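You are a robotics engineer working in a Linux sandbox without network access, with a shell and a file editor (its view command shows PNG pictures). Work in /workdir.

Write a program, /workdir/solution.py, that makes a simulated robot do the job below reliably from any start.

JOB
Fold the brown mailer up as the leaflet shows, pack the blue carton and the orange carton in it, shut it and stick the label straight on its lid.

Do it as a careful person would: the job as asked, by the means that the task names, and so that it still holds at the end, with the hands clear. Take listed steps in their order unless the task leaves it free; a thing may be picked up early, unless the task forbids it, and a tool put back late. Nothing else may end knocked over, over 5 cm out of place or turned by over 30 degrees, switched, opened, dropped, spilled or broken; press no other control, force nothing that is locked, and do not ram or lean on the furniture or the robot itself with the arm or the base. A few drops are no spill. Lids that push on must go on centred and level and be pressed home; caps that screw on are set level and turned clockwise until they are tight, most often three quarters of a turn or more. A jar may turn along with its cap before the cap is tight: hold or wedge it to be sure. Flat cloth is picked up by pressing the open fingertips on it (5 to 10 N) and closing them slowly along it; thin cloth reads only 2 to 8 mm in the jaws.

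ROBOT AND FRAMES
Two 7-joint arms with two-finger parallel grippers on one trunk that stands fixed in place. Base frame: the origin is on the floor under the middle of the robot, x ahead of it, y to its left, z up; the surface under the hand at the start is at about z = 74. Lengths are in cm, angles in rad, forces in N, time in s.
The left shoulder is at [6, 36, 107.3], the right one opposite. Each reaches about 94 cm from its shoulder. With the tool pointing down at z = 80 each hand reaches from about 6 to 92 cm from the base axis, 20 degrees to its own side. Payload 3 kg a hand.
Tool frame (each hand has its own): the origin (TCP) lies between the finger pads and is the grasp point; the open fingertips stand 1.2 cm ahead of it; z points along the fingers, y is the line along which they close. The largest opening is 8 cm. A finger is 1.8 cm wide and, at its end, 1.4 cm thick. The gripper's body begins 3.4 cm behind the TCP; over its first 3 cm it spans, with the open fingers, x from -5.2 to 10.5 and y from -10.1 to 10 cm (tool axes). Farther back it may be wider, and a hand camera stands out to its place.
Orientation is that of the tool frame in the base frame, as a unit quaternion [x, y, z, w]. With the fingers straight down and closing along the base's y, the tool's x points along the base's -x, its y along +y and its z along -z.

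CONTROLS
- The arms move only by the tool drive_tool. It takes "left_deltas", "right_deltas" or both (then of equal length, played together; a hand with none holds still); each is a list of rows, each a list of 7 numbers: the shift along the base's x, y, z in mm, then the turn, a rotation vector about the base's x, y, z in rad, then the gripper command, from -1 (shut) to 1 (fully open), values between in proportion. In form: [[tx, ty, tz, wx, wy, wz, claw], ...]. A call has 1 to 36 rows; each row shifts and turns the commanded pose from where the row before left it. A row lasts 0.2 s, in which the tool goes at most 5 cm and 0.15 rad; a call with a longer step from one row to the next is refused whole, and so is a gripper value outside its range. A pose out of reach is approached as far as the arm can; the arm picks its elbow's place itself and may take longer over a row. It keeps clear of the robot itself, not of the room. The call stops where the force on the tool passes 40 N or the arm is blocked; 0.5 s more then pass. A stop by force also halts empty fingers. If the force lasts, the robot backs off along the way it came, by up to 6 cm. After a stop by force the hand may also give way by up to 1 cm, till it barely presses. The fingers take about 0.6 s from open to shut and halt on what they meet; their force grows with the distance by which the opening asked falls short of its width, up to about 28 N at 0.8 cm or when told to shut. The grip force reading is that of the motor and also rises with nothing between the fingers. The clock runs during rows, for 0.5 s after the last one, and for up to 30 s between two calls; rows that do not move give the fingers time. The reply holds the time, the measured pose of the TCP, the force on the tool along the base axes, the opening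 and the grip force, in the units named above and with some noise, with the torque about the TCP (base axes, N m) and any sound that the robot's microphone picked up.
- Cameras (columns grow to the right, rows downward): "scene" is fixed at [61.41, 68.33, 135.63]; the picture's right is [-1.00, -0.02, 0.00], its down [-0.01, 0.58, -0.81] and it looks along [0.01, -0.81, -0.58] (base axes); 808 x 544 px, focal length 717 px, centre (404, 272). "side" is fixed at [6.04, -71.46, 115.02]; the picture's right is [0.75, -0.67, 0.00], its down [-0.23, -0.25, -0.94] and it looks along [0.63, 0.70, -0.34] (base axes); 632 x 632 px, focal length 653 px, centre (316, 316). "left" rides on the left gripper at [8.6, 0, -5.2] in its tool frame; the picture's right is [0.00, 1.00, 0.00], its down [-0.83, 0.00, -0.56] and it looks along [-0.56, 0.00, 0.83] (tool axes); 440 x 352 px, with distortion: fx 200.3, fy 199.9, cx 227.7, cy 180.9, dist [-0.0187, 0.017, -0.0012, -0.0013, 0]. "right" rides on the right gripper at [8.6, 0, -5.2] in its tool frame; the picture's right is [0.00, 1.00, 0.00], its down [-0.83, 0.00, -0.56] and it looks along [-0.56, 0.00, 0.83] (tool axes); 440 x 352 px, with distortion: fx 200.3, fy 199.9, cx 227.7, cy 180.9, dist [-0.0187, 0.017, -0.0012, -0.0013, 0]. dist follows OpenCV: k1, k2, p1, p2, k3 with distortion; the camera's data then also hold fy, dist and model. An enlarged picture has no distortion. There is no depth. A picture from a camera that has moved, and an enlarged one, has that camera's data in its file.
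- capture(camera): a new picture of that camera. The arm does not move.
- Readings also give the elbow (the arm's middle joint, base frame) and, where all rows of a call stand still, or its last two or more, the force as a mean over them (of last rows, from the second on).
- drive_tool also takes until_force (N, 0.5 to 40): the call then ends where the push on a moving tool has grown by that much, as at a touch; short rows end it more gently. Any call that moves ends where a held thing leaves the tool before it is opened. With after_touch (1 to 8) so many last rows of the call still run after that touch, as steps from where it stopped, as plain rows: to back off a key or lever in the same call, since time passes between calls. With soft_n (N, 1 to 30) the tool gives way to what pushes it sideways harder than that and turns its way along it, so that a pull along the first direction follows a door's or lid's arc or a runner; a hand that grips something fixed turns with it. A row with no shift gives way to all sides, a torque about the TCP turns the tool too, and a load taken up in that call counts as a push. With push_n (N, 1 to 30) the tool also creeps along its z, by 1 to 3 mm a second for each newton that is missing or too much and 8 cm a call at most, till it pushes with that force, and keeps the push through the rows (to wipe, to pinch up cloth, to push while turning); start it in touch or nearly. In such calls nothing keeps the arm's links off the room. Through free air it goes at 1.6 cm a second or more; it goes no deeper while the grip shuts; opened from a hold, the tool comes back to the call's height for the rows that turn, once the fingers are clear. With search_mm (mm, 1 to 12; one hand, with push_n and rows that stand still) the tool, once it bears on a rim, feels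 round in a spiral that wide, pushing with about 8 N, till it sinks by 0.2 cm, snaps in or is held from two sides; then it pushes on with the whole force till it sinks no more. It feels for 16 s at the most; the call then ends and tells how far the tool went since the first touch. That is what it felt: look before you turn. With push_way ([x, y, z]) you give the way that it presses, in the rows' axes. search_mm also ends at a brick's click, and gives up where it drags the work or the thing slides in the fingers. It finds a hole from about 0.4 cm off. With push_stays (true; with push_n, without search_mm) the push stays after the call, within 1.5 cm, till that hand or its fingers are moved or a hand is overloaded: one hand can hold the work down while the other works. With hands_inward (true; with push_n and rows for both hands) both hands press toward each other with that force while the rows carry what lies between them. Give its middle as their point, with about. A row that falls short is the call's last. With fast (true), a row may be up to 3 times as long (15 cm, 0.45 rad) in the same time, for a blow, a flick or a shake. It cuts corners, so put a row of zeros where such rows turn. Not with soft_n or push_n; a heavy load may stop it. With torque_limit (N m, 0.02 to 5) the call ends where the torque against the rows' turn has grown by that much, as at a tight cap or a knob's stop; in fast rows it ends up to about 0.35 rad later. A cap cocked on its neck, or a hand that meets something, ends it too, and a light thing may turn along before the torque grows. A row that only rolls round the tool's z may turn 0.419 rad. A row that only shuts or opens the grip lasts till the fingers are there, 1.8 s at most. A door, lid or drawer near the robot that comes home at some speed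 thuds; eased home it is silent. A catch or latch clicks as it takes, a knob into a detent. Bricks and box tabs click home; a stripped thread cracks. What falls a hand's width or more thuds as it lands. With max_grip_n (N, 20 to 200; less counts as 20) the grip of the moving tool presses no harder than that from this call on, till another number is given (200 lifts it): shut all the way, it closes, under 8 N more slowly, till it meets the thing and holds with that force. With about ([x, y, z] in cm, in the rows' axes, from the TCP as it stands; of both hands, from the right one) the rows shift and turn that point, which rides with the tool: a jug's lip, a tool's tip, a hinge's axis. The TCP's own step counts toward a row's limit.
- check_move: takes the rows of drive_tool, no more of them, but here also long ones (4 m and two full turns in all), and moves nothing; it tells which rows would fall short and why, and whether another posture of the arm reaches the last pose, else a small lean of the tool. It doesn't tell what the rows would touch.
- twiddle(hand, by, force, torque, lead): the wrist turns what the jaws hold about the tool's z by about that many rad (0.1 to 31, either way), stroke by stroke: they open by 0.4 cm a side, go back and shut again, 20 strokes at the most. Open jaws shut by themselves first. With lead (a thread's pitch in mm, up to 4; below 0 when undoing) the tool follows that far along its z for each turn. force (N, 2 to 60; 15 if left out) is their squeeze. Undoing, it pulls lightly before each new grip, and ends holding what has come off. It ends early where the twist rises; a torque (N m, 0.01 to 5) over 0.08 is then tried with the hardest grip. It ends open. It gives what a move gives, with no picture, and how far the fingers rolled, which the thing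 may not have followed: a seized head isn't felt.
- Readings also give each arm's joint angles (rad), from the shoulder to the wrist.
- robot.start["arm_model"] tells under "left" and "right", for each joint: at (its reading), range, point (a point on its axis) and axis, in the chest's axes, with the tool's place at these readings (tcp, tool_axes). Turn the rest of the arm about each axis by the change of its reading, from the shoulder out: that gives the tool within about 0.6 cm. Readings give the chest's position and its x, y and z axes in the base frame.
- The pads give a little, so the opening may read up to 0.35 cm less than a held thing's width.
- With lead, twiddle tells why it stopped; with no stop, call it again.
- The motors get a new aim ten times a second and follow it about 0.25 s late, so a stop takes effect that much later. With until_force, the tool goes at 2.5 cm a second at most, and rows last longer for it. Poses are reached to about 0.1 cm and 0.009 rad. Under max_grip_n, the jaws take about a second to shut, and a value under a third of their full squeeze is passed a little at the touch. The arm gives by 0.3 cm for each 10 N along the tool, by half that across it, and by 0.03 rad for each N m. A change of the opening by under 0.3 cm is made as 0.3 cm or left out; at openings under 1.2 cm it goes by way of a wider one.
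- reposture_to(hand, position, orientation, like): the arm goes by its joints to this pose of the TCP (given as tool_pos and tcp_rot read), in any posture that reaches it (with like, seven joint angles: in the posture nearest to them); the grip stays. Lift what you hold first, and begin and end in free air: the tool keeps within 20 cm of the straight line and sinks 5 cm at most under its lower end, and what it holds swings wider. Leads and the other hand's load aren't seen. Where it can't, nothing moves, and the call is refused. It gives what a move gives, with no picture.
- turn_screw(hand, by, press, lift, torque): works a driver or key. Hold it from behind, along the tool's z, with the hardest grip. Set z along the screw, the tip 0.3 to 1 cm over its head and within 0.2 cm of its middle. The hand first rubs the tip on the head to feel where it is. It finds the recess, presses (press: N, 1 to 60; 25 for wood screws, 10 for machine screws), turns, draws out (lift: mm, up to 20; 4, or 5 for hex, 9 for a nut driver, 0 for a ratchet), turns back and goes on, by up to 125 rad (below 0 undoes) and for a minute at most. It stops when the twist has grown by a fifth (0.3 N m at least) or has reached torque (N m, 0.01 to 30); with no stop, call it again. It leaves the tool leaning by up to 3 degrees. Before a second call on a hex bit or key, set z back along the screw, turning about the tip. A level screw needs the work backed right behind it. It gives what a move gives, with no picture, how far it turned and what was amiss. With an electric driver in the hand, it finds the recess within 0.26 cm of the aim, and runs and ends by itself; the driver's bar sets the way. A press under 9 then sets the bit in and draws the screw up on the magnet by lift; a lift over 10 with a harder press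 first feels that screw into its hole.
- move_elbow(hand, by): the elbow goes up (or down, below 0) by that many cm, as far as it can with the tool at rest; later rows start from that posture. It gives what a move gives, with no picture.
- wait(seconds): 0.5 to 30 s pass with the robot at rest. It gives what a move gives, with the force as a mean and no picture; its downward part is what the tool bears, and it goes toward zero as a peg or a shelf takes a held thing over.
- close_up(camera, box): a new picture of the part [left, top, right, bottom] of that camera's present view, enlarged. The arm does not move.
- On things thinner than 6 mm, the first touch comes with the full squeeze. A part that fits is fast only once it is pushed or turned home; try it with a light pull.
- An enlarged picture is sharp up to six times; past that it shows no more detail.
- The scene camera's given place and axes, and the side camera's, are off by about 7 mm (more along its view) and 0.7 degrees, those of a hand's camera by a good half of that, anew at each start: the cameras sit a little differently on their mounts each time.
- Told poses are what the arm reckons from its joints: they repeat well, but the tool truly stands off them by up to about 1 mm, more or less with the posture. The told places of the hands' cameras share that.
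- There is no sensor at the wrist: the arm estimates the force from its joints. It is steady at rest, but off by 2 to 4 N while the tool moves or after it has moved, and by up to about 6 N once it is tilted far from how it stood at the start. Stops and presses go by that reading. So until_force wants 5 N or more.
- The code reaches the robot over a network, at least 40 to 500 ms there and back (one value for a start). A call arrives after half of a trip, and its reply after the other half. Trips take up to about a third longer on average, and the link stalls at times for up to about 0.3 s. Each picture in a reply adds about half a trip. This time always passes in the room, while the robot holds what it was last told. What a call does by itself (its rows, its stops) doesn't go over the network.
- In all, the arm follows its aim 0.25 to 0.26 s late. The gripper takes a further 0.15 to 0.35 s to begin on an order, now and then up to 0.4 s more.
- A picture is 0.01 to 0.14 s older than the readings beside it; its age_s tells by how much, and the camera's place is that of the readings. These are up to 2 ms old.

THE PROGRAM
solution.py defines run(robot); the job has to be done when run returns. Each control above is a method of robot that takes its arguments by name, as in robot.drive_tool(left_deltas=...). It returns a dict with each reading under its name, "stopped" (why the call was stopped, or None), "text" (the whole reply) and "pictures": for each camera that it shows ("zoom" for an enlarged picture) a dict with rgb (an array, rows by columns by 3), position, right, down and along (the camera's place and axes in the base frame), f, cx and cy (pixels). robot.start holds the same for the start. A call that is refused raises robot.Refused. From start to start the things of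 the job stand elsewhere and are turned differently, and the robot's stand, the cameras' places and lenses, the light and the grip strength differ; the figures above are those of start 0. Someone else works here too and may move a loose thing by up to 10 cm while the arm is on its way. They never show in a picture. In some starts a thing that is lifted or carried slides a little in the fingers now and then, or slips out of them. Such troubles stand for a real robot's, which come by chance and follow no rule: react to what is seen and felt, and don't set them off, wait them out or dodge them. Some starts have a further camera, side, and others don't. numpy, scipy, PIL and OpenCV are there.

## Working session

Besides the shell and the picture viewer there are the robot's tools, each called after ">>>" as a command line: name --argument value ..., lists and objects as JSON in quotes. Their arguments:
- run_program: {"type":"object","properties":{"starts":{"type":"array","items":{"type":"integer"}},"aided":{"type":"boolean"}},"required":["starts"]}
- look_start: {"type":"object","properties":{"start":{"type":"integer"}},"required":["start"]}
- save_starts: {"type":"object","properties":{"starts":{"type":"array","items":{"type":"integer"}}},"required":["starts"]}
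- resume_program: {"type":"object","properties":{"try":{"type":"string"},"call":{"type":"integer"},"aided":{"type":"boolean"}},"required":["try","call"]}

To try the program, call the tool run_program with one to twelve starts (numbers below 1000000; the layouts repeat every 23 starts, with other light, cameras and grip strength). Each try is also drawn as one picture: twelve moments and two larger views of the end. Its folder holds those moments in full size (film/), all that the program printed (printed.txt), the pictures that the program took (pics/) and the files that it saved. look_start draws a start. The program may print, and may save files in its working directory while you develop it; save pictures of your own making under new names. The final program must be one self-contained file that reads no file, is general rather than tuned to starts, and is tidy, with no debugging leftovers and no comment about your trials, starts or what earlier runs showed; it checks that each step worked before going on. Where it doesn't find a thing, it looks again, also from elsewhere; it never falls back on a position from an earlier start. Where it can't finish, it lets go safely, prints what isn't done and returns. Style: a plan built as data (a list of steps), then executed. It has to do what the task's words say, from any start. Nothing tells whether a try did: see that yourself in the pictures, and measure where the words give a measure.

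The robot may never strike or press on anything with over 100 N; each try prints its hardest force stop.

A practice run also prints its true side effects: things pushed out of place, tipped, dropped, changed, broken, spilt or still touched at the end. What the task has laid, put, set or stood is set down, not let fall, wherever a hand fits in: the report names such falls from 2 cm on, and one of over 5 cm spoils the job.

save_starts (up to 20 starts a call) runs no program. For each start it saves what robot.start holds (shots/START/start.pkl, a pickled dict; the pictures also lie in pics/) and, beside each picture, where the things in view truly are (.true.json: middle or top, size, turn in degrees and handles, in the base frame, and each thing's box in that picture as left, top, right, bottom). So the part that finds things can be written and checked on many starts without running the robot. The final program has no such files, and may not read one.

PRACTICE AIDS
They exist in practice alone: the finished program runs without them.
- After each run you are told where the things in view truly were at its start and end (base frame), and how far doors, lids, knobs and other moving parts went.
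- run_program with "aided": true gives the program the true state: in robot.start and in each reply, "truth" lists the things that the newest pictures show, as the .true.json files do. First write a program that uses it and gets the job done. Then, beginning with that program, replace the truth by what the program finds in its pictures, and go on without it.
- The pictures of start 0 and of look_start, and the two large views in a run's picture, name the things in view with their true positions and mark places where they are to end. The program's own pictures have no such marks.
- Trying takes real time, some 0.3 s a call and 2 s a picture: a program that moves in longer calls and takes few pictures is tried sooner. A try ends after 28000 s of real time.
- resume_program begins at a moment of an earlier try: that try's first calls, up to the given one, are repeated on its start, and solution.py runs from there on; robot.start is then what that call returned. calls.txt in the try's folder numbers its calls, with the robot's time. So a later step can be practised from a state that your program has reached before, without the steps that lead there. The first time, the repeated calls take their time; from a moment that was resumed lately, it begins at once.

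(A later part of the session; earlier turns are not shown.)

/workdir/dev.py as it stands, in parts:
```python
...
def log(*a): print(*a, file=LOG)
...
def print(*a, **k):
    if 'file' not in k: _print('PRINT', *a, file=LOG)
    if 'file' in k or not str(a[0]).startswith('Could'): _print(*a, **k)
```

View /workdir/v/a.png

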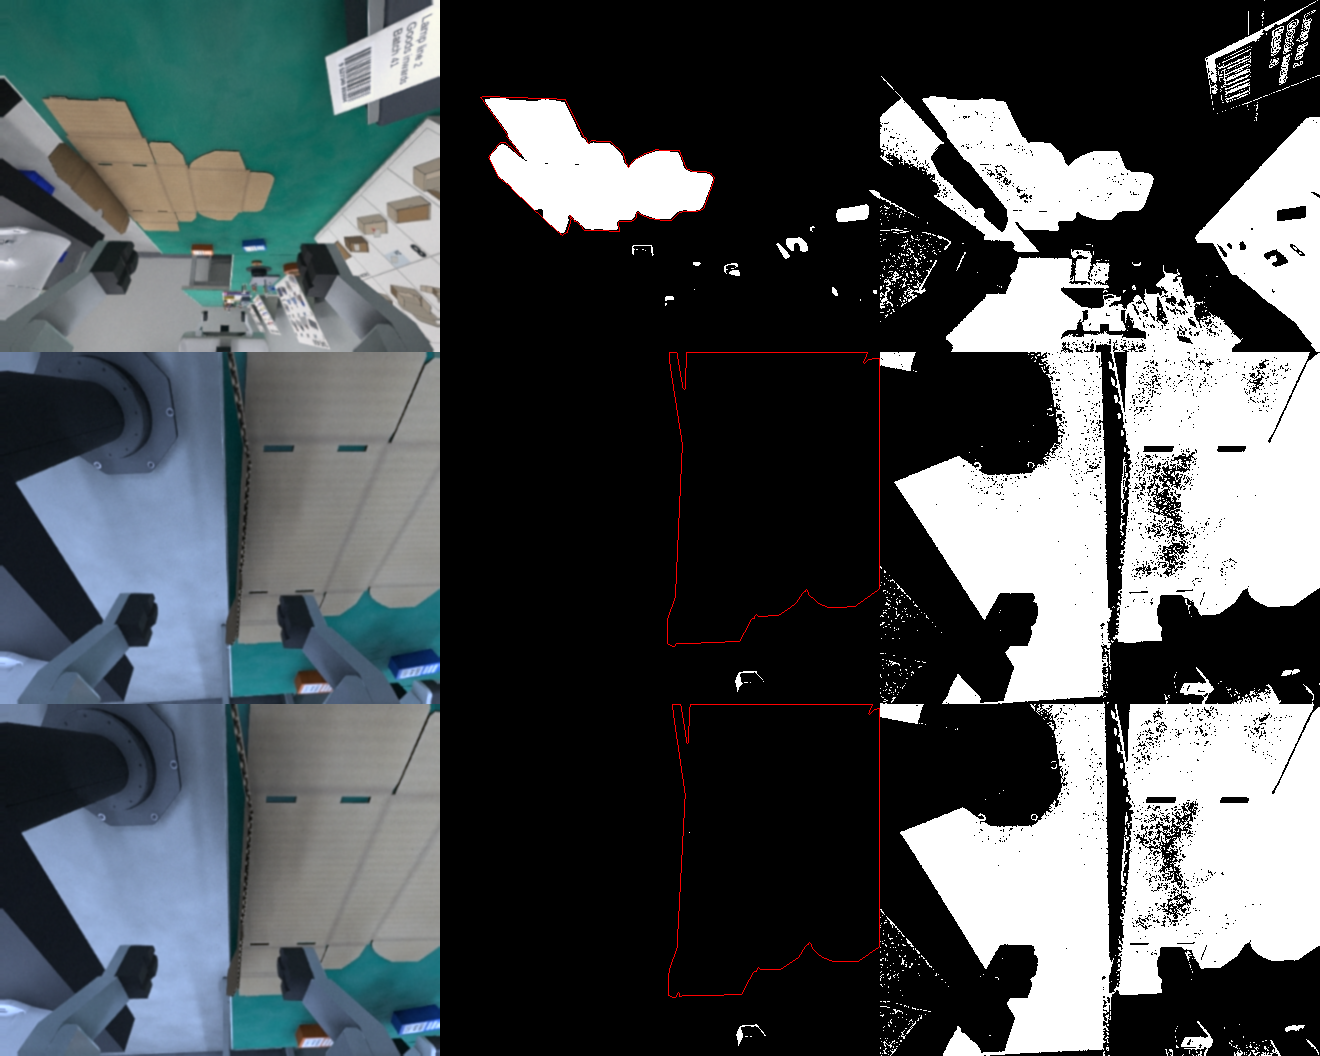

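```bash
cd /workdir; cat > t90.py <<'E'
import sys,glob,json,os,cv2,numpy as np
def gain(rgb,it=1):
    g=np.ones(3,np.float32)
    for lim in (0.2,0.12,0.08)[:it]:
        r=rgb/g
        _,s,val=cv2.split(cv2.cvtColor(r,cv2.COLOR_RGB2HSV))
        gr=rgb[(s<lim)&(val>0.25)&(val<0.95)]
        if len(gr)<100: break
        g=np.median(gr/gr.mean(1,keepdims=True),0)
    return g
for run in sorted(glob.glob('runs/104*')+glob.glob('runs/100*')+glob.glob('runs/092*')):
    for cam in ('left','right'):
        fs=sorted(glob.glob(f'{run}/pics/*_{cam}.png'))
        ims=[cv2.imread(f)[::2,::2,::-1].astype(np.float32)/255 for f in fs]
        G=np.array([gain(i) for i in ims]); 
        rb=np.log(G[:,0]/G[:,2])
        G3=np.array([gain(i,3) for i in ims[:5]]); rb3=np.log(G3[:,0]/G3[:,2])
        print(run[5:],cam[0],len(fs),'first',rb[:5].round(2),'it3',rb3.round(2),'pct',np.percentile(rb,[0,10,50,90,100]).round(2))
E
python3 t90.py
```

```text
092_start400 l 47 first [-0.1  -0.1  -0.1  -0.11 -0.1 ] it3 [-0.1  -0.1  -0.1  -0.11 -0.1 ] pct [-0.11 -0.11 -0.1  -0.1  -0.09]
092_start400 r 42 first [-0.06 -0.06 -0.06 -0.07 -0.06] it3 [-0.06 -0.06 -0.07 -0.07 -0.06] pct [-0.09 -0.07 -0.06 -0.06 -0.01]
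092_start401 l 44 first [0.03 0.03 0.02 0.02 0.02] it3 [0.03 0.03 0.02 0.02 0.02] pct [0.01 0.02 0.02 0.03 0.03]
092_start401 r 37 first [0.04 0.04 0.04 0.04 0.04] it3 [0.04 0.04 0.04 0.04 0.05] pct [0.04 0.04 0.04 0.04 0.07]
092_start402 l 45 first [-0.04 -0.04 -0.04 -0.04 -0.05] it3 [-0.04 -0.04 -0.04 -0.04 -0.04] pct [-0.06 -0.05 -0.05 -0.04 -0.03]
092_start402 r 45 first [-0.09 -0.09 -0.1  -0.08 -0.08] it3 [-0.09 -0.09 -0.1  -0.08 -0.08] pct [-0.12 -0.1  -0.08 -0.08 -0.08]
092_start403 l 41 first [-0.03 -0.03 -0.03 -0.04 -0.02] it3 [-0.03 -0.03 -0.03 -0.04 -0.02] pct [-0.04 -0.03 -0.02 -0.02  0.01]
092_start403 r 40 first [0.02 0.01 0.01 0.01 0.  ] it3 [0.02 0.01 0.01 0.01 0.  ] pct [-0.04  0.    0.01  0.01  0.07]
092_start404 l 44 first [0.05 0.05 0.05 0.05 0.04] it3 [0.05 0.05 0.05 0.05 0.04] pct [0.03 0.04 0.04 0.05 0.05]
092_start404 r 42 first [0.1 0.1 0.1 0.1 0.1] it3 [0.1 0.1 0.1 0.1 0.1] pct [0.07 0.09 0.1  0.1  0.1 ]
092_start405 l 47 first [-0.08 -0.08 -0.08 -0.08 -0.09] it3 [-0.08 -0.08 -0.08 -0.08 -0.09] pct [-0.1  -0.09 -0.09 -0.08 -0.05]
092_start405 r 50 first [-0.1  -0.11 -0.11 -0.1  -0.1 ] it3 [-0.11 -0.11 -0.11 -0.1  -0.1 ] pct [-0.12 -0.11 -0.1  -0.1  -0.07]
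092_start406 l 43 first [-0.01  0.    0.   -0.   -0.02] it3 [-0.  0.  0. -0. -0.] pct [-0.02 -0.01  0.    0.01  0.04]
092_start406 r 41 first [0.02 0.02 0.02 0.02 0.02] it3 [0.02 0.02 0.02 0.02 0.02] pct [0.   0.01 0.02 0.02 0.02]
092_start407 l 45 first [0.05 0.05 0.05 0.04 0.04] it3 [0.05 0.05 0.05 0.04 0.04] pct [0.02 0.03 0.04 0.05 0.09]
092_start407 r 44 first [0.06 0.06 0.05 0.06 0.06] it3 [0.06 0.06 0.05 0.06 0.07] pct [0.05 0.05 0.06 0.06 0.08]
092_start408 l 46 first [0.03 0.03 0.01 0.01 0.  ] it3 [0.03 0.03 0.01 0.02 0.  ] pct [-0.01 -0.    0.    0.03  0.03]
092_start408 r 39 first [0.01 0.01 0.02 0.01 0.02] it3 [0.01 0.01 0.02 0.01 0.03] pct [0.01 0.01 0.02 0.02 0.03]
092_start409 l 43 first [-0.01 -0.01 -0.01 -0.01 -0.02] it3 [-0.01 -0.01 -0.01 -0.01 -0.02] pct [-0.03 -0.02 -0.02 -0.01  0.  ]
092_start409 r 37 first [-0.09 -0.08 -0.09 -0.08 -0.08] it3 [-0.09 -0.08 -0.09 -0.08 -0.08] pct [-0.11 -0.09 -0.08 -0.08 -0.08]
092_start410 l 45 first [0.07 0.08 0.07 0.07 0.05] it3 [0.07 0.08 0.07 0.08 0.06] pct [0.05 0.05 0.06 0.07 0.08]
092_start410 r 40 first [0.08 0.08 0.09 0.1  0.1 ] it3 [0.08 0.08 0.09 0.1  0.11] pct [0.06 0.08 0.1  0.1  0.1 ]
092_start411 l 45 first [-0.07 -0.07 -0.07 -0.07 -0.08] it3 [-0.07 -0.07 -0.07 -0.07 -0.07] pct [-0.08 -0.08 -0.07 -0.07 -0.04]
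092_start411 r 44 first [ 0.   -0.02 -0.02 -0.01 -0.01] it3 [-0.01 -0.02 -0.03 -0.01 -0.01] pct [-0.04 -0.02 -0.01 -0.01  0.02]
100_start424 l 48 first [0.04 0.04 0.04 0.04 0.04] it3 [0.04 0.04 0.04 0.04 0.04] pct [0.03 0.04 0.04 0.05 0.05]
100_start424 r 44 first [0.03 0.04 0.04 0.04 0.04] it3 [0.04 0.04 0.04 0.04 0.04] pct [0.03 0.04 0.04 0.04 0.07]
100_start425 l 45 first [0.07 0.07 0.07 0.07 0.06] it3 [0.07 0.07 0.07 0.07 0.07] pct [0.05 0.06 0.06 0.07 0.07]
100_start425 r 44 first [0.02 0.02 0.02 0.02 0.03] it3 [0.02 0.02 0.02 0.02 0.03] pct [-0.02  0.02  0.03  0.03  0.03]
100_start426 l 43 first [-0.   -0.   -0.   -0.01 -0.01] it3 [-0.   -0.   -0.   -0.01 -0.01] pct [-0.02 -0.02 -0.01 -0.    0.01]
100_start426 r 41 first [ 0.    0.   -0.    0.    0.01] it3 [ 0.    0.   -0.    0.    0.01] pct [-0.01 -0.    0.01  0.01  0.04]
100_start427 l 49 first [0.07 0.07 0.07 0.06 0.06] it3 [0.07 0.07 0.07 0.06 0.06] pct [0.05 0.05 0.06 0.07 0.08]
100_start427 r 46 first [0.01 0.01 0.01 0.01 0.  ] it3 [0.01 0.01 0.01 0.01 0.01] pct [-0.01  0.    0.01  0.01  0.01]
100_start428 l 53 first [0.04 0.04 0.04 0.03 0.03] it3 [0.04 0.04 0.04 0.04 0.04] pct [0.02 0.03 0.03 0.04 0.06]
100_start428 r 51 first [-0.02 -0.02 -0.02 -0.02 -0.02] it3 [-0.02 -0.02 -0.02 -0.02 -0.02] pct [-0.04 -0.02 -0.02 -0.02  0.  ]
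100_start429 l 47 first [0.03 0.03 0.02 0.02 0.01] it3 [0.03 0.03 0.03 0.02 0.02] pct [-0.    0.01  0.03  0.03  0.06]
100_start429 r 44 first [0.06 0.06 0.05 0.05 0.06] it3 [0.06 0.06 0.05 0.05 0.06] pct [0.05 0.05 0.06 0.07 0.07]
100_start430 l 47 first [0.06 0.06 0.05 0.05 0.04] it3 [0.06 0.06 0.06 0.05 0.05] pct [0.01 0.04 0.05 0.05 0.08]
100_start430 r 48 first [ 0.    0.   -0.    0.01  0.01] it3 [ 0.    0.   -0.    0.01  0.02] pct [-0.01  0.    0.02  0.02  0.04]
100_start431 l 49 first [-0.04 -0.03 -0.03 -0.03 -0.04] it3 [-0.04 -0.03 -0.03 -0.03 -0.04] pct [-0.07 -0.04 -0.04 -0.03 -0.03]
100_start431 r 42 first [-0.02 -0.03 -0.03 -0.03 -0.03] it3 [-0.03 -0.03 -0.03 -0.03 -0.03] pct [-0.06 -0.03 -0.03 -0.03  0.02]
100_start432 l 46 first [0.09 0.09 0.09 0.09 0.09] it3 [0.09 0.09 0.09 0.09 0.09] pct [0.08 0.09 0.09 0.09 0.09]
100_start432 r 41 first [0.03 0.04 0.04 0.04 0.03] it3 [0.03 0.04 0.04 0.04 0.04] pct [0.01 0.03 0.04 0.04 0.04]
100_start433 l 50 first [0.07 0.09 0.09 0.08 0.06] it3 [0.09 0.09 0.09 0.09 0.08] pct [0.06 0.07 0.08 0.09 0.09]
100_start433 r 43 first [-0.01  0.   -0.01  0.    0.02] it3 [-0.01  0.   -0.01  0.    0.02] pct [-0.02 -0.01  0.01  0.02  0.02]
100_start434 l 45 first [0.09 0.09 0.09 0.09 0.08] it3 [0.09 0.09 0.09 0.09 0.09] pct [0.07 0.08 0.09 0.09 0.12]
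100_start434 r 43 first [0.04 0.04 0.04 0.04 0.04] it3 [0.04 0.04 0.04 0.04 0.04] pct [0.02 0.03 0.04 0.04 0.07]
100_start435 l 48 first [ 0.01  0.01  0.   -0.   -0.  ] it3 [ 0.01  0.01  0.    0.   -0.  ] pct [-0.01 -0.01 -0.    0.    0.01]
100_start435 r 45 first [-0.03 -0.02 -0.03 -0.03 -0.02] it3 [-0.03 -0.02 -0.03 -0.03 -0.02] pct [-0.04 -0.03 -0.03 -0.02 -0.02]
104_start412 l 29 first [-0.04 -0.04 -0.04 -0.04 -0.05] it3 [-0.04 -0.04 -0.04 -0.04 -0.04] pct [-0.05 -0.05 -0.05 -0.04 -0.04]
104_start412 r 26 first [0.07 0.07 0.08 0.08 0.09] it3 [0.07 0.08 0.08 0.08 0.09] pct [0.07 0.07 0.08 0.09 0.09]
104_start413 l 44 first [ 0.    0.    0.01 -0.    0.  ] it3 [ 0.   -0.    0.01  0.    0.01] pct [-0.01 -0.    0.    0.01  0.02]
104_start413 r 38 first [0.02 0.03 0.02 0.03 0.02] it3 [0.02 0.03 0.02 0.03 0.02] pct [0.01 0.02 0.02 0.03 0.05]
104_start414 l 45 first [0.04 0.04 0.03 0.03 0.03] it3 [0.04 0.04 0.03 0.03 0.03] pct [0.02 0.03 0.03 0.04 0.06]
104_start414 r 43 first [0.03 0.03 0.04 0.04 0.04] it3 [0.03 0.03 0.03 0.04 0.04] pct [0.02 0.03 0.04 0.04 0.04]
104_start415 l 47 first [0.02 0.02 0.02 0.02 0.02] it3 [0.02 0.02 0.02 0.02 0.02] pct [0.01 0.02 0.02 0.02 0.05]
104_start415 r 47 first [-0.04 -0.03 -0.03 -0.02 -0.03] it3 [-0.04 -0.03 -0.03 -0.02 -0.02] pct [-0.05 -0.04 -0.02 -0.02  0.01]
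104_start416 l 45 first [-0.07 -0.07 -0.07 -0.07 -0.07] it3 [-0.07 -0.07 -0.07 -0.07 -0.07] pct [-0.08 -0.07 -0.07 -0.07 -0.06]
104_start416 r 43 first [0.03 0.03 0.03 0.03 0.03] it3 [0.02 0.03 0.03 0.03 0.03] pct [0.01 0.02 0.02 0.03 0.06]
104_start417 l 47 first [0.07 0.07 0.06 0.07 0.06] it3 [0.07 0.07 0.06 0.07 0.07] pct [0.05 0.06 0.06 0.07 0.08]
104_start417 r 42 first [0.1  0.11 0.11 0.11 0.12] it3 [0.1  0.11 0.11 0.11 0.12] pct [0.1  0.11 0.12 0.12 0.13]
104_start418 l 20 first [-0.17 -0.2  -0.19 -0.18 -0.17] it3 [-0.21 -0.21 -0.21 -0.21 -0.2 ] pct [-0.2  -0.2  -0.17  0.17  0.2 ]
104_start418 r 19 first [-0.05 -0.05 -0.05 -0.04 -0.03] it3 [-0.05 -0.05 -0.05 -0.03 -0.03] pct [-0.06 -0.05 -0.03 -0.03 -0.03]
104_start419 l 47 first [-0.04 -0.04 -0.04 -0.04 -0.05] it3 [-0.03 -0.04 -0.04 -0.04 -0.04] pct [-0.06 -0.05 -0.05 -0.04 -0.04]
104_start419 r 40 first [-0.   -0.   -0.02 -0.01 -0.  ] it3 [-0.   -0.   -0.02 -0.01  0.01] pct [-0.04 -0.01 -0.    0.    0.03]
104_start420 l 45 first [0.05 0.05 0.05 0.05 0.05] it3 [0.05 0.06 0.06 0.05 0.05] pct [0.04 0.04 0.05 0.05 0.06]
104_start420 r 43 first [0.04 0.04 0.03 0.04 0.04] it3 [0.04 0.04 0.03 0.04 0.04] pct [0.02 0.03 0.03 0.04 0.09]
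104_start421 l 41 first [0.09 0.09 0.09 0.09 0.09] it3 [0.09 0.09 0.09 0.09 0.1 ] pct [0.08 0.09 0.09 0.09 0.1 ]
104_start421 r 37 first [0.05 0.06 0.06 0.05 0.05] it3 [0.05 0.06 0.06 0.05 0.06] pct [0.04 0.05 0.05 0.06 0.08]
104_start422 l 41 first [0.06 0.06 0.06 0.05 0.06] it3 [0.06 0.06 0.06 0.06 0.06] pct [0.05 0.05 0.05 0.06 0.06]
104_start422 r 34 first [0.05 0.05 0.04 0.05 0.05] it3 [0.05 0.05 0.04 0.05 0.05] pct [0.04 0.05 0.05 0.05 0.08]
104_start423 l 49 first [0.07 0.08 0.08 0.07 0.07] it3 [0.07 0.08 0.08 0.07 0.07] pct [0.06 0.07 0.07 0.07 0.08]
104_start423 r 43 first [0.05 0.06 0.07 0.06 0.06] it3 [0.05 0.06 0.07 0.06 0.06] pct [0.02 0.05 0.06 0.06 0.08]
```

```bash
cd /workdir; cat > t91.py <<'E'
import sys,glob,json,os,cv2,numpy as np
def gain(rgb,lims):
    g=np.ones(3,np.float32)
    for lim in lims:
        _,s,val=cv2.split(cv2.cvtColor(rgb/g,cv2.COLOR_RGB2HSV))
        gr=rgb[(s<lim)&(val>0.25)&(val<0.95)]
        if len(gr)<100: break
        g=np.median(gr/gr.mean(1,keepdims=True),0)
    return g
runs=sorted(glob.glob('runs/104*')+glob.glob('runs/100*')+glob.glob('runs/092*'))
for lims in ((0.2,),(0.2,0.15,0.1),(0.3,0.2,0.1),(0.35,0.2,0.1,0.1)):
  for cam in ('left','right','scene'):
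    errs=[]
    for run in runs:
        f=sorted(glob.glob(f'{run}/pics/*_{cam}.png'))[1]
        im=cv2.imread(f)[::2,::2,::-1].astype(np.float32)/255
        g0=gain(im,(0.2,0.12,0.08)); base=im/g0
        e=[]
        for c in (-0.35,-0.28,-0.2,0,0.2,0.28,0.35):
            g=np.exp(np.array([c/2,0,-c/2],np.float32))
            G=gain((base*g).clip(0,1),lims)
            e.append(abs(np.log(G[0]/G[2])-c))
        errs.append(e)
    print(lims,cam,np.max(errs,0).round(2))
E
python3 t91.py; grep -n "View\|mounts" src/dev.py dev.py 2>/dev/null
```

```text
(0.2,) left [0.44 0.43 0.01 0.   0.01 0.11 0.19]
(0.2,) right [0.44 0.43 0.02 0.   0.02 0.09 0.24]
(0.2,) scene [0.45 0.43 0.02 0.   0.01 0.14 0.21]
(0.2, 0.15, 0.1) left [0.44 0.44 0.   0.   0.   0.   0.  ]
(0.2, 0.15, 0.1) right [0.44 0.44 0.   0.   0.   0.01 0.04]
(0.2, 0.15, 0.1) scene [0.45 0.45 0.   0.   0.   0.01 0.01]
(0.3, 0.2, 0.1) left [0. 0. 0. 0. 0. 0. 0.]
(0.3, 0.2, 0.1) right [0.   0.   0.   0.   0.   0.01 0.01]
(0.3, 0.2, 0.1) scene [0.01 0.   0.   0.   0.   0.01 0.01]
(0.35, 0.2, 0.1, 0.1) left [0. 0. 0. 0. 0. 0. 0.]
(0.35, 0.2, 0.1, 0.1) right [0.   0.   0.   0.   0.   0.01 0.01]
(0.35, 0.2, 0.1, 0.1) scene [0.01 0.   0.   0.   0.   0.01 0.01]
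dev.py:57:        r = s.robot; save(f'{tag}_{r.n:03d}.pk', pics=r.pics, truth=r.truth, mounts=s.mounts, step=getattr(s, 'title', ''), reading={k: v for k, v in s.arms.reading.items() if k != 'pictures'}, **more); r.pics = []
```

```bash
cd /workdir; cat runs/104_start412/printed.txt; cat runs/104_start412/calls.txt | tail -75 | cut -c1-200; ls runs/104_start412/pics | grep png | tail -16 | tr '\n' ' '; ls runs/104_start412 runs/104_start412/film
```

```text
Could not slide the mailer to the table's edge this time: stopped in row 36 (right hand): the force on the tool passed its limit at 40 N (the readings are from after the stop); the commanded pose is now the measured one.
Could not fold and lock the right side this time: a pose is out of reach.
Could not fold and lock the right side this time: stopped in row 11 (right hand): the force on the tool passed its limit at 47 N (the readings are from after the stop); the commanded pose is now the measured one.
Could not fold and lock the right side this time: stopped in row 11 (right hand): the force on the tool passed its limit at 44 N (the readings are from after the stop); the commanded pose is now the measured one.
Stopped: every try has failed. Not done: fold and lock the right side; pack the blue carton; pack the orange carton; fold the left wing; fold the right wing; draw the mailer to the middle; kink the tuck flap; fold the tuck flap; shut the lid; press the lid home; lay the label on the lid; press the label on.
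159 421.4 s drive_tool
160 425.1 s drive_tool
161 429.3 s drive_tool
162 430.8 s drive_tool
163 434.9 s drive_tool
164 436.9 s drive_tool
165 440.1 s drive_tool
166 441.4 s drive_tool
167 443.1 s drive_tool
168 446.4 s drive_tool
169 447.7 s drive_tool
170 451.0 s drive_tool
171 452.7 s drive_tool
172 454.6 s drive_tool
173 456.3 s drive_tool
174 460.6 s drive_tool
175 461.0 s capture
176 461.6 s capture
177 469.4 s drive_tool
178 469.8 s capture
179 472.1 s drive_tool
180 473.6 s drive_tool
181 475.5 s drive_tool
182 480.2 s drive_tool
183 482.7 s drive_tool
184 486.2 s drive_tool
185 488.5 s drive_tool
186 490.2 s drive_tool
187 492.6 s drive_tool
188 498.9 s drive_tool
189 501.4 s drive_tool
190 505.1 s drive_tool
191 509.9 s drive_tool
192 512.0 s drive_tool
193 513.9 s drive_tool
194 516.0 s drive_tool
195 517.9 s drive_tool
196 522.0 s drive_tool
197 524.9 s reposture_to
198 525.2 s capture
199 525.8 s capture
200 533.6 s drive_tool
201 534.0 s capture
202 536.6 s drive_tool
203 538.1 s drive_tool
204 540.8 s drive_tool
205 545.5 s drive_tool
206 548.7 s drive_tool
207 553.8 s drive_tool
208 556.7 s drive_tool
209 558.8 s drive_tool
210 560.7 s drive_tool
211 562.8 s drive_tool
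212 564.7 s drive_tool
213 568.8 s drive_tool
214 570.2 s reposture_to
215 570.6 s capture
216 571.1 s capture
217 578.5 s drive_tool
218 578.9 s capture
219 581.5 s drive_tool
220 583.2 s drive_tool
221 585.9 s drive_tool
222 590.6 s drive_tool
223 593.9 s drive_tool
224 599.1 s drive_tool
225 602.0 s drive_tool
226 603.4 s drive_tool
227 605.5 s drive_tool
228 607.4 s drive_tool
229 609.5 s drive_tool
230 611.6 s drive_tool
231 615.7 s drive_tool
232 616.1 s capture
233 616.7 s capture
156_right.png 160_right.png 178_left.png 179_right.png 181_right.png 211_left.png 212_right.png 215_left.png 236_left.png 238_right.png 240_left.png 255_left.png 256_right.png 258_left.png 274_left.png 275_right.png runs/104_start412:
calls.txt
film
film.png
pics
printed.txt
solution.py

runs/104_start412/film:
00_0s.png
01_20s.png
02_53s.png
03_77s.png
04_105s.png
05_149s.png
06_202s.png
07_266s.png
08_331s.png
09_419s.png
10_525s.png
11_617s.png
```

```bash
cd /workdir; cat b.py; cat dev.py; cat src/p6.py; ls runs/104_start412/pics | grep png | tr '\n' ' '
```

```text
"""b.py [final] | [upto=N] [truth=0] [from=RUNDIR:STEP] [extra=file]"""
import sys,glob,base64,pickle,zlib,py_compile
src=''.join(open(f).read() for f in sorted(glob.glob('src/p*.py')))
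cfg={}; extra=''
for a in sys.argv[1:]:
    if a=='final': cfg=None; break
    k,v=a.split('=',1)
    if k=='from':
        d,n=v.split(':'); d=glob.glob(f'runs/{d}*'); assert len(d)==1,d
        raw=open(f'{d[0]}/state_{int(n):02d}.pk','rb').read(); cfg['state']=base64.b64encode(raw).decode(); print('resume',d[0][5:],'call',pickle.loads(zlib.decompress(raw))['n'])
    elif k=='extra': extra=open(v).read()
    elif k=='after': cfg[k]=v
    else: cfg[k]=int(v)
if cfg is not None: src+=f'\nCFG={cfg!r}\n'+open('dev.py').read()+extra
open('solution.py','w').write(src); py_compile.compile('solution.py',doraise=True)

# ======================================================== development hooks (never in the final file)
import pickle, base64, zlib, sys, time, traceback
np.set_printoptions(precision=2, suppress=True, linewidth=220)
TRACE = open('trace.pk', 'wb')
LOG = open('log.txt', 'w', buffering=1)
def log(*a): print(*a, file=LOG)
LONG = {'front': 'front wall', 'back': 'back wall', 'lid': 'lid', 'tuck': 'tuck flap'}
SHORT = {'front': 'fw', 'back': 'bw', 'lid': 'l', 'tuck': 'tf'}
for _s in HANDS:
    for _k, _v, _a in (('front ear',) * 2 + ('fe',), ('back ear',) * 2 + ('be',), ('outer', 'outer wall', 'o'), ('top', 'wall top', 't'), ('inner', 'inner wall', 'i'), ('wing', 'lid wing', 'w')):
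        LONG[f'{_s} {_k}'] = f'{_s} {_v}'; SHORT[f'{_s} {_k}'] = _s[0].upper() + _a
class Spy:
    def __init__(s, robot):
        s.r, s.start, s.Refused, s.n, s.truth, s.said, s.pics = robot, robot.start, robot.Refused, 0, {}, {}, []
        s.note(robot.start)
    def note(s, r):
        s.t = r.get('t', getattr(s, 't', 0))
        for t in r.get('truth') or []: s.truth[t['name'].replace('brown mailer ', '')] = dict(t, t=s.t)
    def folds(s): return {k: s.truth[v]['now'] for k, v in LONG.items() if v in s.truth}
    def state(s, name, z=74):
        t = s.truth[name]; return dict(x=t['centre'][0], y=t['centre'][1], z=z, yaw=t['yaw'])
    def __getattr__(s, name):
        f = getattr(s.r, name)
        def g(**kw):
            s.n += 1; fr = sys._getframe(1); where = []
            while fr:
                if isinstance(fr.f_locals.get('self'), Job) and fr.f_code.co_name not in ('move', 'capture', '<listcomp>', '<dictcomp>'): where.append(f'{fr.f_code.co_name}:{fr.f_lineno}')
                fr = fr.f_back
            try: r = f(**kw)
            except s.Refused as e: log(s.n, 'REFUSED', where[:2], e); raise
            s.note(r); txt = ''
            pickle.dump(dict(n=s.n, where=where, kw=kw, r={k: v for k, v in r.items() if k not in ('pictures', 'truth', 'text')}), TRACE); TRACE.flush()
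            if name in ('capture', 'close_up'): s.pics.append((kw['camera'], next(iter(r['pictures'].values())), s.n))
            else:
                for h in HANDS:
                    if h + '_deltas' in kw or kw.get('hand') == h or np.linalg.norm(r[h + '_ft_force']) > 8:
                        txt += f" {h[0].upper()}{np.round(r[h + '_ft_force']).astype(int).tolist()}w{r[h + '_grip_width']:.1f}".replace(', ', ',')
            now = {SHORT[k]: round(v) for k, v in s.folds().items()}
            for k, a in (('brown mailer', 'M'), ('blue carton', 'B'), ('orange carton', 'O'), ('label', 'Lb')):
                if k in s.truth:
                    m = s.truth[k]; now[a] = f"({m['centre'][0]},{m['centre'][1]},{m['centre'][2] - 74:.1f},{m['yaw']:.0f}" + (f",t{m['tilt']}" if m.get('tilt') else '') + ')'
            ch = ' '.join(f'{k}={v}' for k, v in now.items() if s.said.get(k, 0) != v); s.said = now
            short = [l for l in r['text'].split('\n') if 'out of reach' in l]
            if txt or ch or name not in ('capture', 'close_up'):
                log(f"{s.n} {s.t:.0f}s {'<'.join(where[:2])}{txt} {ch}", *([f"STOP {r['stopped']}"] if r['stopped'] else []), *short, *([f"HEARD {r['heard']}"] if r.get('heard') else []))
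            if r['stopped'] and ('its limit' in r['stopped'] or 'blocked' in r['stopped']) and CFG.get('stoppics', 1):
                for c in ('scene', 'side'):
                    with suppress(s.Refused): s.r.capture(camera=c); s.n += 1
            return r
        return g
def err(s, t, per=360): return vec(s['x'] - t['x'], s['y'] - t['y'], wrap(s['yaw'] - t['yaw'], per))
def save(name, **d): open(name, 'wb').write(zlib.compress(pickle.dumps(d), 1))

class Dev(Job):
    def dump(s, tag, **more):
        r = s.robot; save(f'{tag}_{r.n:03d}.pk', pics=r.pics, truth=r.truth, mounts=s.mounts, step=getattr(s, 'title', ''), reading={k: v for k, v in s.arms.reading.items() if k != 'pictures'}, **more); r.pics = []
    def capture(s, camera):
        t0 = s.robot.t; view = Job.capture(s, camera)
        if sys._getframe(1).f_code.co_name in ('pick_inside', 'find_again', 'see_label'): s.dump('cap', expected=dict(s.box), cartons=s.cartons, label=s.label, t0=t0, where=sys._getframe(1).f_code.co_name)
        return view
    def survey(s):
        try: Job.survey(s)
        finally: s.dump('survey')
        r = s.robot
        if 'brown mailer' in r.truth:
            log('SURVEY box', err(s.box, r.state('brown mailer')), *[err(s.cartons[c], r.state(c + ' carton'), 180) for c in s.cartons if c + ' carton' in r.truth], 'label', err(s.label, r.state('label')) if 'label' in r.truth else None)
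        log('  site', s.places['edge'], 'bench', s.places['bench']['x'])
    def confirm(s, *hands):
        r = s.robot; r.pics = []; expected = dict(s.box); t0 = r.t
        try: Job.confirm(s, *hands)
        finally:
            s.dump('conf', expected=expected, found=dict(s.box), t0=t0)
        if r.truth.get('brown mailer', {}).get('t', -1) >= t0:
            e = err(s.box, r.state('brown mailer'))
            if np.abs(e / [.3, .3, 1.5]).max() > 1: log('CONFIRM err', e)
            if CFG.get('truth', 0) and np.abs(e[:2]).max() > 1: raise Trouble('the mailer has moved')
    def look(s):
        r = s.robot; expected = dict(s.box); r.pics = []; t0 = r.t
        try: Job.look(s)
        finally:
            if CFG.get('scene', 1): s.capture('scene')
            s.dump('look', expected=expected, found=dict(s.box), t0=t0)
        if 'brown mailer' in r.truth:
            folds = {k: v for k, v in r.folds().items() if r.truth[LONG[k]]['t'] >= t0}; true = {**r.state('brown mailer'), **folds}
            def show(k): d = s.box.get(k, 0) - true[k]; return f"{SHORT[k]}={true[k]:.0f}" + (f"({d:+.0f})" if abs(d) > 4 and not CFG.get('truth', 0) else '')
            log('LOOK', f'{r.t:.0f}s err', err(s.box, true), ' '.join(show(k) for k in folds if abs(true[k] - s.shown.get(k, 0)) > 2.5 or abs(s.box.get(k, 0) - true[k]) > 6)); s.shown = {**s.shown, **folds}
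            if CFG.get('truth', 0): s.box.update(true)
        else: log('LOOK', f'{r.t:.0f}s', ' '.join(f'{SHORT.get(k, k)}={v:.{int(k in "xy")}f}' for k, v in s.box.items() if k not in s.locked and k != 'z' and (k in 'xy' or abs(v - s.shown.get(k, 0)) > 2.5))); s.shown = dict(s.box)
    shown = {}
    if CFG.get('truth', 0):
        def is_packed(s, c): return np.abs(Frame(**s.box).local_point(vec(*s.robot.truth[c + ' carton']['centre'])) - [0, 0, 1.4]).clip(0).dot([1 / 9, 1 / 5, 1]) < 1.3
        def label_is_on(s): return 'label' in s.robot.truth and np.linalg.norm(Frame(**s.box).local_point(vec(*s.robot.truth['label']['centre'])) - [3, 0, 5.6]) < 2
def run(robot):
    spy = Spy(robot)
    if 'left_tool_pos' not in spy.start: spy.start = {**robot.wait(seconds=.5), 'pictures': {}}
    job = Dev(spy); plan = make_plan(job); first = 0
    if 'state' in CFG:
        st = pickle.loads(zlib.decompress(base64.b64decode(CFG['state']))); first = st['step']; spy.n = st['n'] + 1; spy.truth = {**st['truth'], **spy.truth}
        spy.said = {}; job.__dict__.update(st['job']); job.clicks_before = dict.fromkeys(getattr(job, 'clicked', job.clicks_before), -1)
        if 'site' in st['job']: job.places = dict(edge=job.site, bench=job.bench, packing=job.bench, closing=job.closing); job.clicks_before = {h: -1 for h in job.clicked}; job.packed = set(list(CARTON_SLOTS)[:max(first - 12, 0)])
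        job.title = 'resume'; job.look()
        if 'after' in CFG: exec(CFG['after'], globals(), dict(job=job))
    for number, step in list(enumerate(plan))[first:CFG.get('upto', 99)]:
        job.title = step.title; log(f'== {number} {step.title} (call {spy.n})')
        save(f'state_{number:02d}.pk', step=number, n=spy.n, truth=spy.truth, job={k: v for k, v in job.__dict__.items() if k not in ('robot', 'arms', 'views', 'swivels')}, aim={h: tuple(p) for h, p in job.arms.aim.items()})
        try: carry_out(job, step._replace(tries=min(step.tries, CFG.get('tries', 99)) if step.tries <= 3 else step.tries))
        except Trouble as trouble:
            log('GAVE UP', step.title, trouble); print('GAVE UP', step.title, trouble); return
        except Exception: log(traceback.format_exc()); print('CRASH'); return
    save(f'state_{number + 1:02d}.pk', step=number + 1, n=spy.n, truth=spy.truth, job={k: v for k, v in job.__dict__.items() if k not in ('robot', 'arms', 'views', 'swivels')}, aim={h: tuple(p) for h, p in job.arms.aim.items()})
    log('END', spy.t); print('END')
_print = print
def print(*a, **k):
    if 'file' not in k: _print('PRINT', *a, file=LOG)
    if 'file' in k or not str(a[0]).startswith('Could'): _print(*a, **k)

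# ---------------------------------------------------------------- hand poses for the folds
# All in the mailer's frame and for the right hand. A fold is 0 when flat and 90 when upright.

FLOOR_EDGE = 5.42
LID_HINGE = vec(0, 5.42, 5.43)
OUTER, INNER = -1, 1


def stance(yaw=0, out=0, back=0):
    """A downward hand, camera in front at yaw 0 and outside at 90, leaning out and back."""
    return about(Z, 90) * attitude(yaw, back, -out)


def fingertips(gap, fingers=(OUTER, INNER), thickness=1.35):
    """The corners of these fingers' end blocks, in the tool frame."""
    return np.array([(x, finger * (gap / 2 + y), z) for finger in fingers
                     for x in (-0.9, 0.9) for y in (0, thickness) for z in (-0.4, 1.2)])


def touching(point, normal, rot, gap=0, corners=None, soft=0.3):
    """The pose in which the foremost of these corners rest on a plane, near the point."""
    corners = rot.apply(fingertips(gap) if corners is None else corners)
    heights = corners @ normal
    weights = np.exp((heights.min() - heights) / soft)
    contact = weights @ corners / weights.sum()
    return Pose(point - contact + normal * (contact @ normal - heights.min()), rot, gap)


def on_wall(end, fold, x, reach):
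    """A point on the outside of the front (end -1) or back (end 1) wall, and its normal."""
    c, s = cos_sin(fold)
    normal = vec(0, end * s, -c)
    return vec(x, end * (FLOOR_EDGE + reach * c), CARD / 2 + reach * s) + normal * CARD / 2, normal


def on_lid(fold, x, reach, inward=0):
    c, s = cos_sin(fold)
    return LID_HINGE + vec(x, -reach * s - inward * c, reach * c - inward * s)


def on_card(x, y, rot):
    """Open fingertips on a panel that lies flat."""
    return touching(vec(x, y, CARD), Z, rot, 8)


HOME = Pose(vec(24, 0, 20), stance(90, out=20), 8)
SIDEWAYS = stance(-90, out=68)
ON_FLOOR = on_card(0, -0.8, stance(back=-8))
ON_FLAP = on_card(17, 0, stance(90, out=24))


def ramp(fold):
    """Closed fingers that raise the overhanging front wall from below."""
    lean = np.interp(fold, [40, 110], [25, 35])
    rot = stance(back=-lean)
    if fold < 90 - lean:
        depth = np.interp(fold, [0, 60], [2.2, 1.5])
        return Pose(on_wall(-1, fold, 3, 5.28)[0] - rot.apply([-0.9, 0, 1.2 - depth]), rot, 0)
    return touching(*on_wall(-1, fold, 3, np.interp(fold, [65, 110], [4.05, 4.2])), rot)


def wall_grip(x, fold=88, out=0):
    """Fingers shut on the front wall."""
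    c, s = cos_sin(fold)
    return Pose(vec(x, -FLOOR_EDGE - 4 * c, CARD / 2 + 4 * s),
                about(X, 90 - fold) * stance(90, out), 0)


SIDE_GRIP = wall_grip(6, out=24)


def behind_lid(fold):
    """Closed fingers that raise the back wall, first by the lid's wing, then close to the lid's hinge."""
    x, reach, swing, out, yaw = (np.interp(fold, [55, 90, 110, 125, 146], values) for values in (
        [10.4, 10, 8, 7, 6.5], [11.9, 11, 9, 7.6, 6.5], [0, 20, 30, 35, 40], [68, 65, 50, 42, 30], [-90, -50, -22, -5, 28]))
    return touching(*on_wall(1, fold, x, reach), about(Z, swing) * stance(yaw, out))


def over_back_wall(fold):
    """The same fingers across the lid's hinge, once the back wall leans far over."""
    return touching(*on_wall(1, fold, 5.5, np.interp(fold, [143, 160], [5.2, 4.4])), behind_lid(146).rot)


def on_ear(end, fold, wall):
    """A finger that sweeps the front (end -1) or back (end 1) ear inward, the hand winding past the lid's wing."""
    wall = np.interp(fold, [0, 25, 75, 105, 150], [wall, 90, 88, wall + 2, wall])
    (cw, sw), (c, s) = cos_sin(wall), cos_sin(fold)
    up, inward = vec(0, end * cw, sw), vec(0, -end * sw, cw)
    along, normal = c * X + s * inward, s * X - c * inward
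    if end < 0:
        rot, gap, corners = stance(0, 17, -3), 0, fingertips(0)
        reach, height = 3.6, np.interp(fold, [30, 105, 150], [1.7, 2.6, 2.2])
    else:
        yaw, out, ahead, reach, height = (np.interp(fold, [-30, 0, 25, 55, 100, 145], values) for values in (
            [78, 68, 50, 33, 20, 13], [31, 29, 24, 15, 10, 10], [6, 11, 19, 18, 16, 18],
            [4, 4, 3.8, 3.6, 3.6, 3.6], [2.6, 2.6, 2.4, 2.2, 2.2, 2.2]))
        rot, gap, corners = stance(yaw, out, -ahead), 8, fingertips(8, [OUTER])
    point = vec(8.55, end * FLOOR_EDGE, CARD / 2) + (height + 0.7) * up + reach * along
    pose = touching(point + normal * CARD / 2, normal, rot, gap, corners, 0.6)
    return pose.level(height - CARD / 2 - rot.apply(corners)[:, 2].min())


def on_flap(turn, reach, y):
    """A point on the outside of the inner wall, once that has turned so far, and its normal."""
    def heading(angle):
        c, s = cos_sin(angle)
        return vec(c, 0, s)

    outer, normal = min(turn, 90), heading(turn - 90)
    crease = vec(8.87, y, CARD / 2) + 5.2 * heading(outer) + 0.76 * heading((outer + turn) / 2)
    return crease + reach * heading(turn) + normal * CARD / 2, normal


def flap_hook(turn):
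    """The outer finger under the side flap, raising it and bending it over the ears."""
    rot = stance(out=np.interp(turn, [0, 65, 110, 180], [42, 22, 18, 20]))
    gap = np.interp(turn, [30, 90], [4.5, 2.2])
    reach = np.interp(turn, [0, 90, 130, 180], [3.7, 3.8, 3.6, 3.1])
    return touching(*on_flap(turn, reach, -0.6), rot, gap, fingertips(gap, [OUTER], 0.7))


def flap_roll(turn):
    """The inner finger rolls the inner wall down while the outer one backs the outer wall."""
    rot, gap = stance(out=np.interp(turn, [80, 120, 190, 250], [22, 14, 12, 0])), 3.0
    contact = on_flap(turn, np.interp(turn, [220, 260], [3.7, 3.05]), -0.4)
    for _ in range(6):
        pose = touching(*contact, rot, gap, fingertips(gap, [INNER]), 0.4)
        pad = (pose.at + rot.apply(fingertips(gap, [OUTER], 0.7)))[:, 0].min()
        gap = max(gap + np.interp(turn, [185, 220], [9.8, 9.1]) - pad, 4.6 if turn < 190 else 1.1)
    return pose


def astride_side(x, out, gap):
    """Fingers on both faces of a doubled side wall."""
    return Pose(vec(x, -0.4, 3.1), stance(out=out), gap)


def lid_nudge(way, lean):
    """Closed fingers that push the upright lid forward (way 1) or backward (-1) by its wing."""
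    return touching(on_lid(way * lean, 9.7, 7.8, -way * CARD / 2),
                    on_lid(way * lean, 0, 0, -way) - LID_HINGE, stance(90, out=26))


def on_wing(fold):
    """The front finger of a sideways hand, sweeping the wing forward."""
    lid = np.interp(fold, [-5, 10, 70, 100, 130], [-5, 5, 2, -6, -10])
    c, s = cos_sin(fold)
    normal = s * X - c * (on_lid(lid, 0, 0, 1) - LID_HINGE)
    point = on_lid(lid, 7.75 + 3.2 * c, 6.6, 3.2 * s) + normal * CARD / 2
    return touching(point, normal, SIDEWAYS, 7, fingertips(7, [OUTER]), 0.5)


def wing_squeeze(gap):
    """Both fingers squeeze the folded wing against the lid."""
    return Pose(vec(6.1, on_lid(-6, 0, 6.6, (gap - CARD) / 2)[1], on_wing(140).at[2]), SIDEWAYS, gap)


def on_tuck(lid, fold, reach):
    """A point on the outside of the tuck flap, and its normal."""
    c, s = cos_sin(lid + fold)
    normal = vec(0, c, s)
    return on_lid(lid, 0, 10.45) + reach * vec(0, -s, c) + normal * CARD / 2, normal


def tuck_grip(lid, fold):
    """Fingers shut on the tuck flap, their tips near its crease."""
    point, normal = on_tuck(lid, fold, 1.7)
    return Pose(point - normal * CARD / 2 - X, stance(90, back=-lid - fold), 0)


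def on_tuck_edge(lid, fold):
    """The palm on the tuck flap's free edge."""
    rot = stance(90, back=-np.interp(fold, [20, 90], [0, 10]))
    return Pose(on_tuck(lid, fold, 4.7)[0] + vec(-1, 0.6, 0) + 3.55 * rot.apply(Z), rot, 8)


def steer(lid, fold, lean=None):
    """The front fingertip on the tuck flap, the back one on the lid or, with lean, above it."""
    tip = on_tuck(lid, fold, 2.7)[0]
    span = on_lid(lid, 0, 5, -CARD / 2) - tip
    lean = math.degrees(math.atan2(-span[2], span[1])) if lean is None else lean
    gap, (c, s) = np.linalg.norm(span), cos_sin(lean)
    return Pose(tip + vec(-1, gap / 2 * c + 1.2 * s, 1.2 * c - gap / 2 * s), stance(90, back=lean), gap)


def tuck_hook(lid, fold):
    """The front finger's pad against the tuck flap's free edge, the back finger above the lid."""
    rot = about(X, np.interp(lid, [36, 53], [-9, 0]))
    return Pose(on_tuck(lid, fold, 4.75)[0] + rot.apply([-1, 4, 0.2]), rot * stance(90), 8)


def lid_lowering(lid, fold):
    """The way that squares the tuck flap and brings the lid half down; a limp lid's flap is pushed by its edge."""
    if lid > 25:
        marks = zip(np.linspace(lid, 37, 4), np.linspace(fold, 84, 4))
        return [tuck_hook(lid, fold).shifted(y=-1.2), *(tuck_hook(*mark) for mark in marks), steer(42, 90)]
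    marks = [(lid + 12 * share ** 1.5, fold - 3 + (87 - fold) * share) for share in steps(0, 1, 0.34)]
    marks += [(angle, 85) for angle in range(18, 43, 6) if angle > lid + 14]
    return [steer(*mark, np.interp(mark[0], [0, 30], [10, 20])) for mark in marks]


def lid_push(lid):
    """The back fingertip alone pushes the lid down."""
    return Pose(on_lid(lid, -1, 5, -CARD / 2) + vec(0, -4, 1.2), stance(90), 8)


BACKSTOP = touching(vec(5.3, 5.57, 4.1), Y, about(Z, 22) * SIDEWAYS, soft=0.1)


def label_pinch(slope, shut=False):
    """In the label's frame: the heel of the lower pad raises its overhanging end to this slope."""
    (c, s), rot = cos_sin(slope), about(X, 33) * stance(-90)
    reach, gap = np.interp(slope, [20, 58], [2, 2.35]), np.interp(slope, [10, 42, 58], [4.5, 1.8, 1.3])
    heel, gap = vec(0, FEEDER_EDGE - reach * c, reach * s), 0 if shut else gap
    return Pose(heel + about(X, 33).apply([0, gap / 2, -0.65]), rot, gap)


def label_laying(share, x, hang=6.7, lean=38):
    """The label's free end touches the shut lid at share 0; at 1 it lies on it."""
    c, s = cos_sin(lean)
    top, clearance = LID_HINGE[2] + CARD / 2, 1.2 * c + 1.35 * s + 0.15
    end = LABEL[1] / 2 - 0.2
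    first = vec(x, end - hang * s, top + hang * c)
    last = vec(x, end - hang + clearance / c * (1 - s), top + clearance)
    return Pose(first + (last - first) * share, about(X, lean) * stance(90), 0)


def dab(x, y, rot=stance(90)):
    """Closed fingers that rest on the shut lid."""
    return touching(vec(x, y, LID_HINGE[2] + CARD / 2), Z, rot)
000_left.png 000_right.png 000_scene.png 000_side.png 001_scene.png 003_left.png 004_right.png 007_left.png 008_right.png 010_left.png 011_right.png 014_left.png 015_right.png 018_left.png 019_right.png 022_left.png 023_right.png 043_left.png 044_right.png 045_scene.png 047_left.png 048_right.png 051_left.png 052_right.png 054_left.png 055_right.png 058_left.png 059_right.png 062_left.png 063_right.png 073_left.png 074_right.png 077_right.png 091_left.png 092_right.png 095_left.png 113_left.png 114_right.png 117_left.png 129_left.png 130_right.png 134_left.png 155_left.png 156_right.png 160_right.png 178_left.png 179_right.png 181_right.png 211_left.png 212_right.png 215_left.png 236_left.png 238_right.png 240_left.png 255_left.png 256_right.png 258_left.png 274_left.png 275_right.png 
```

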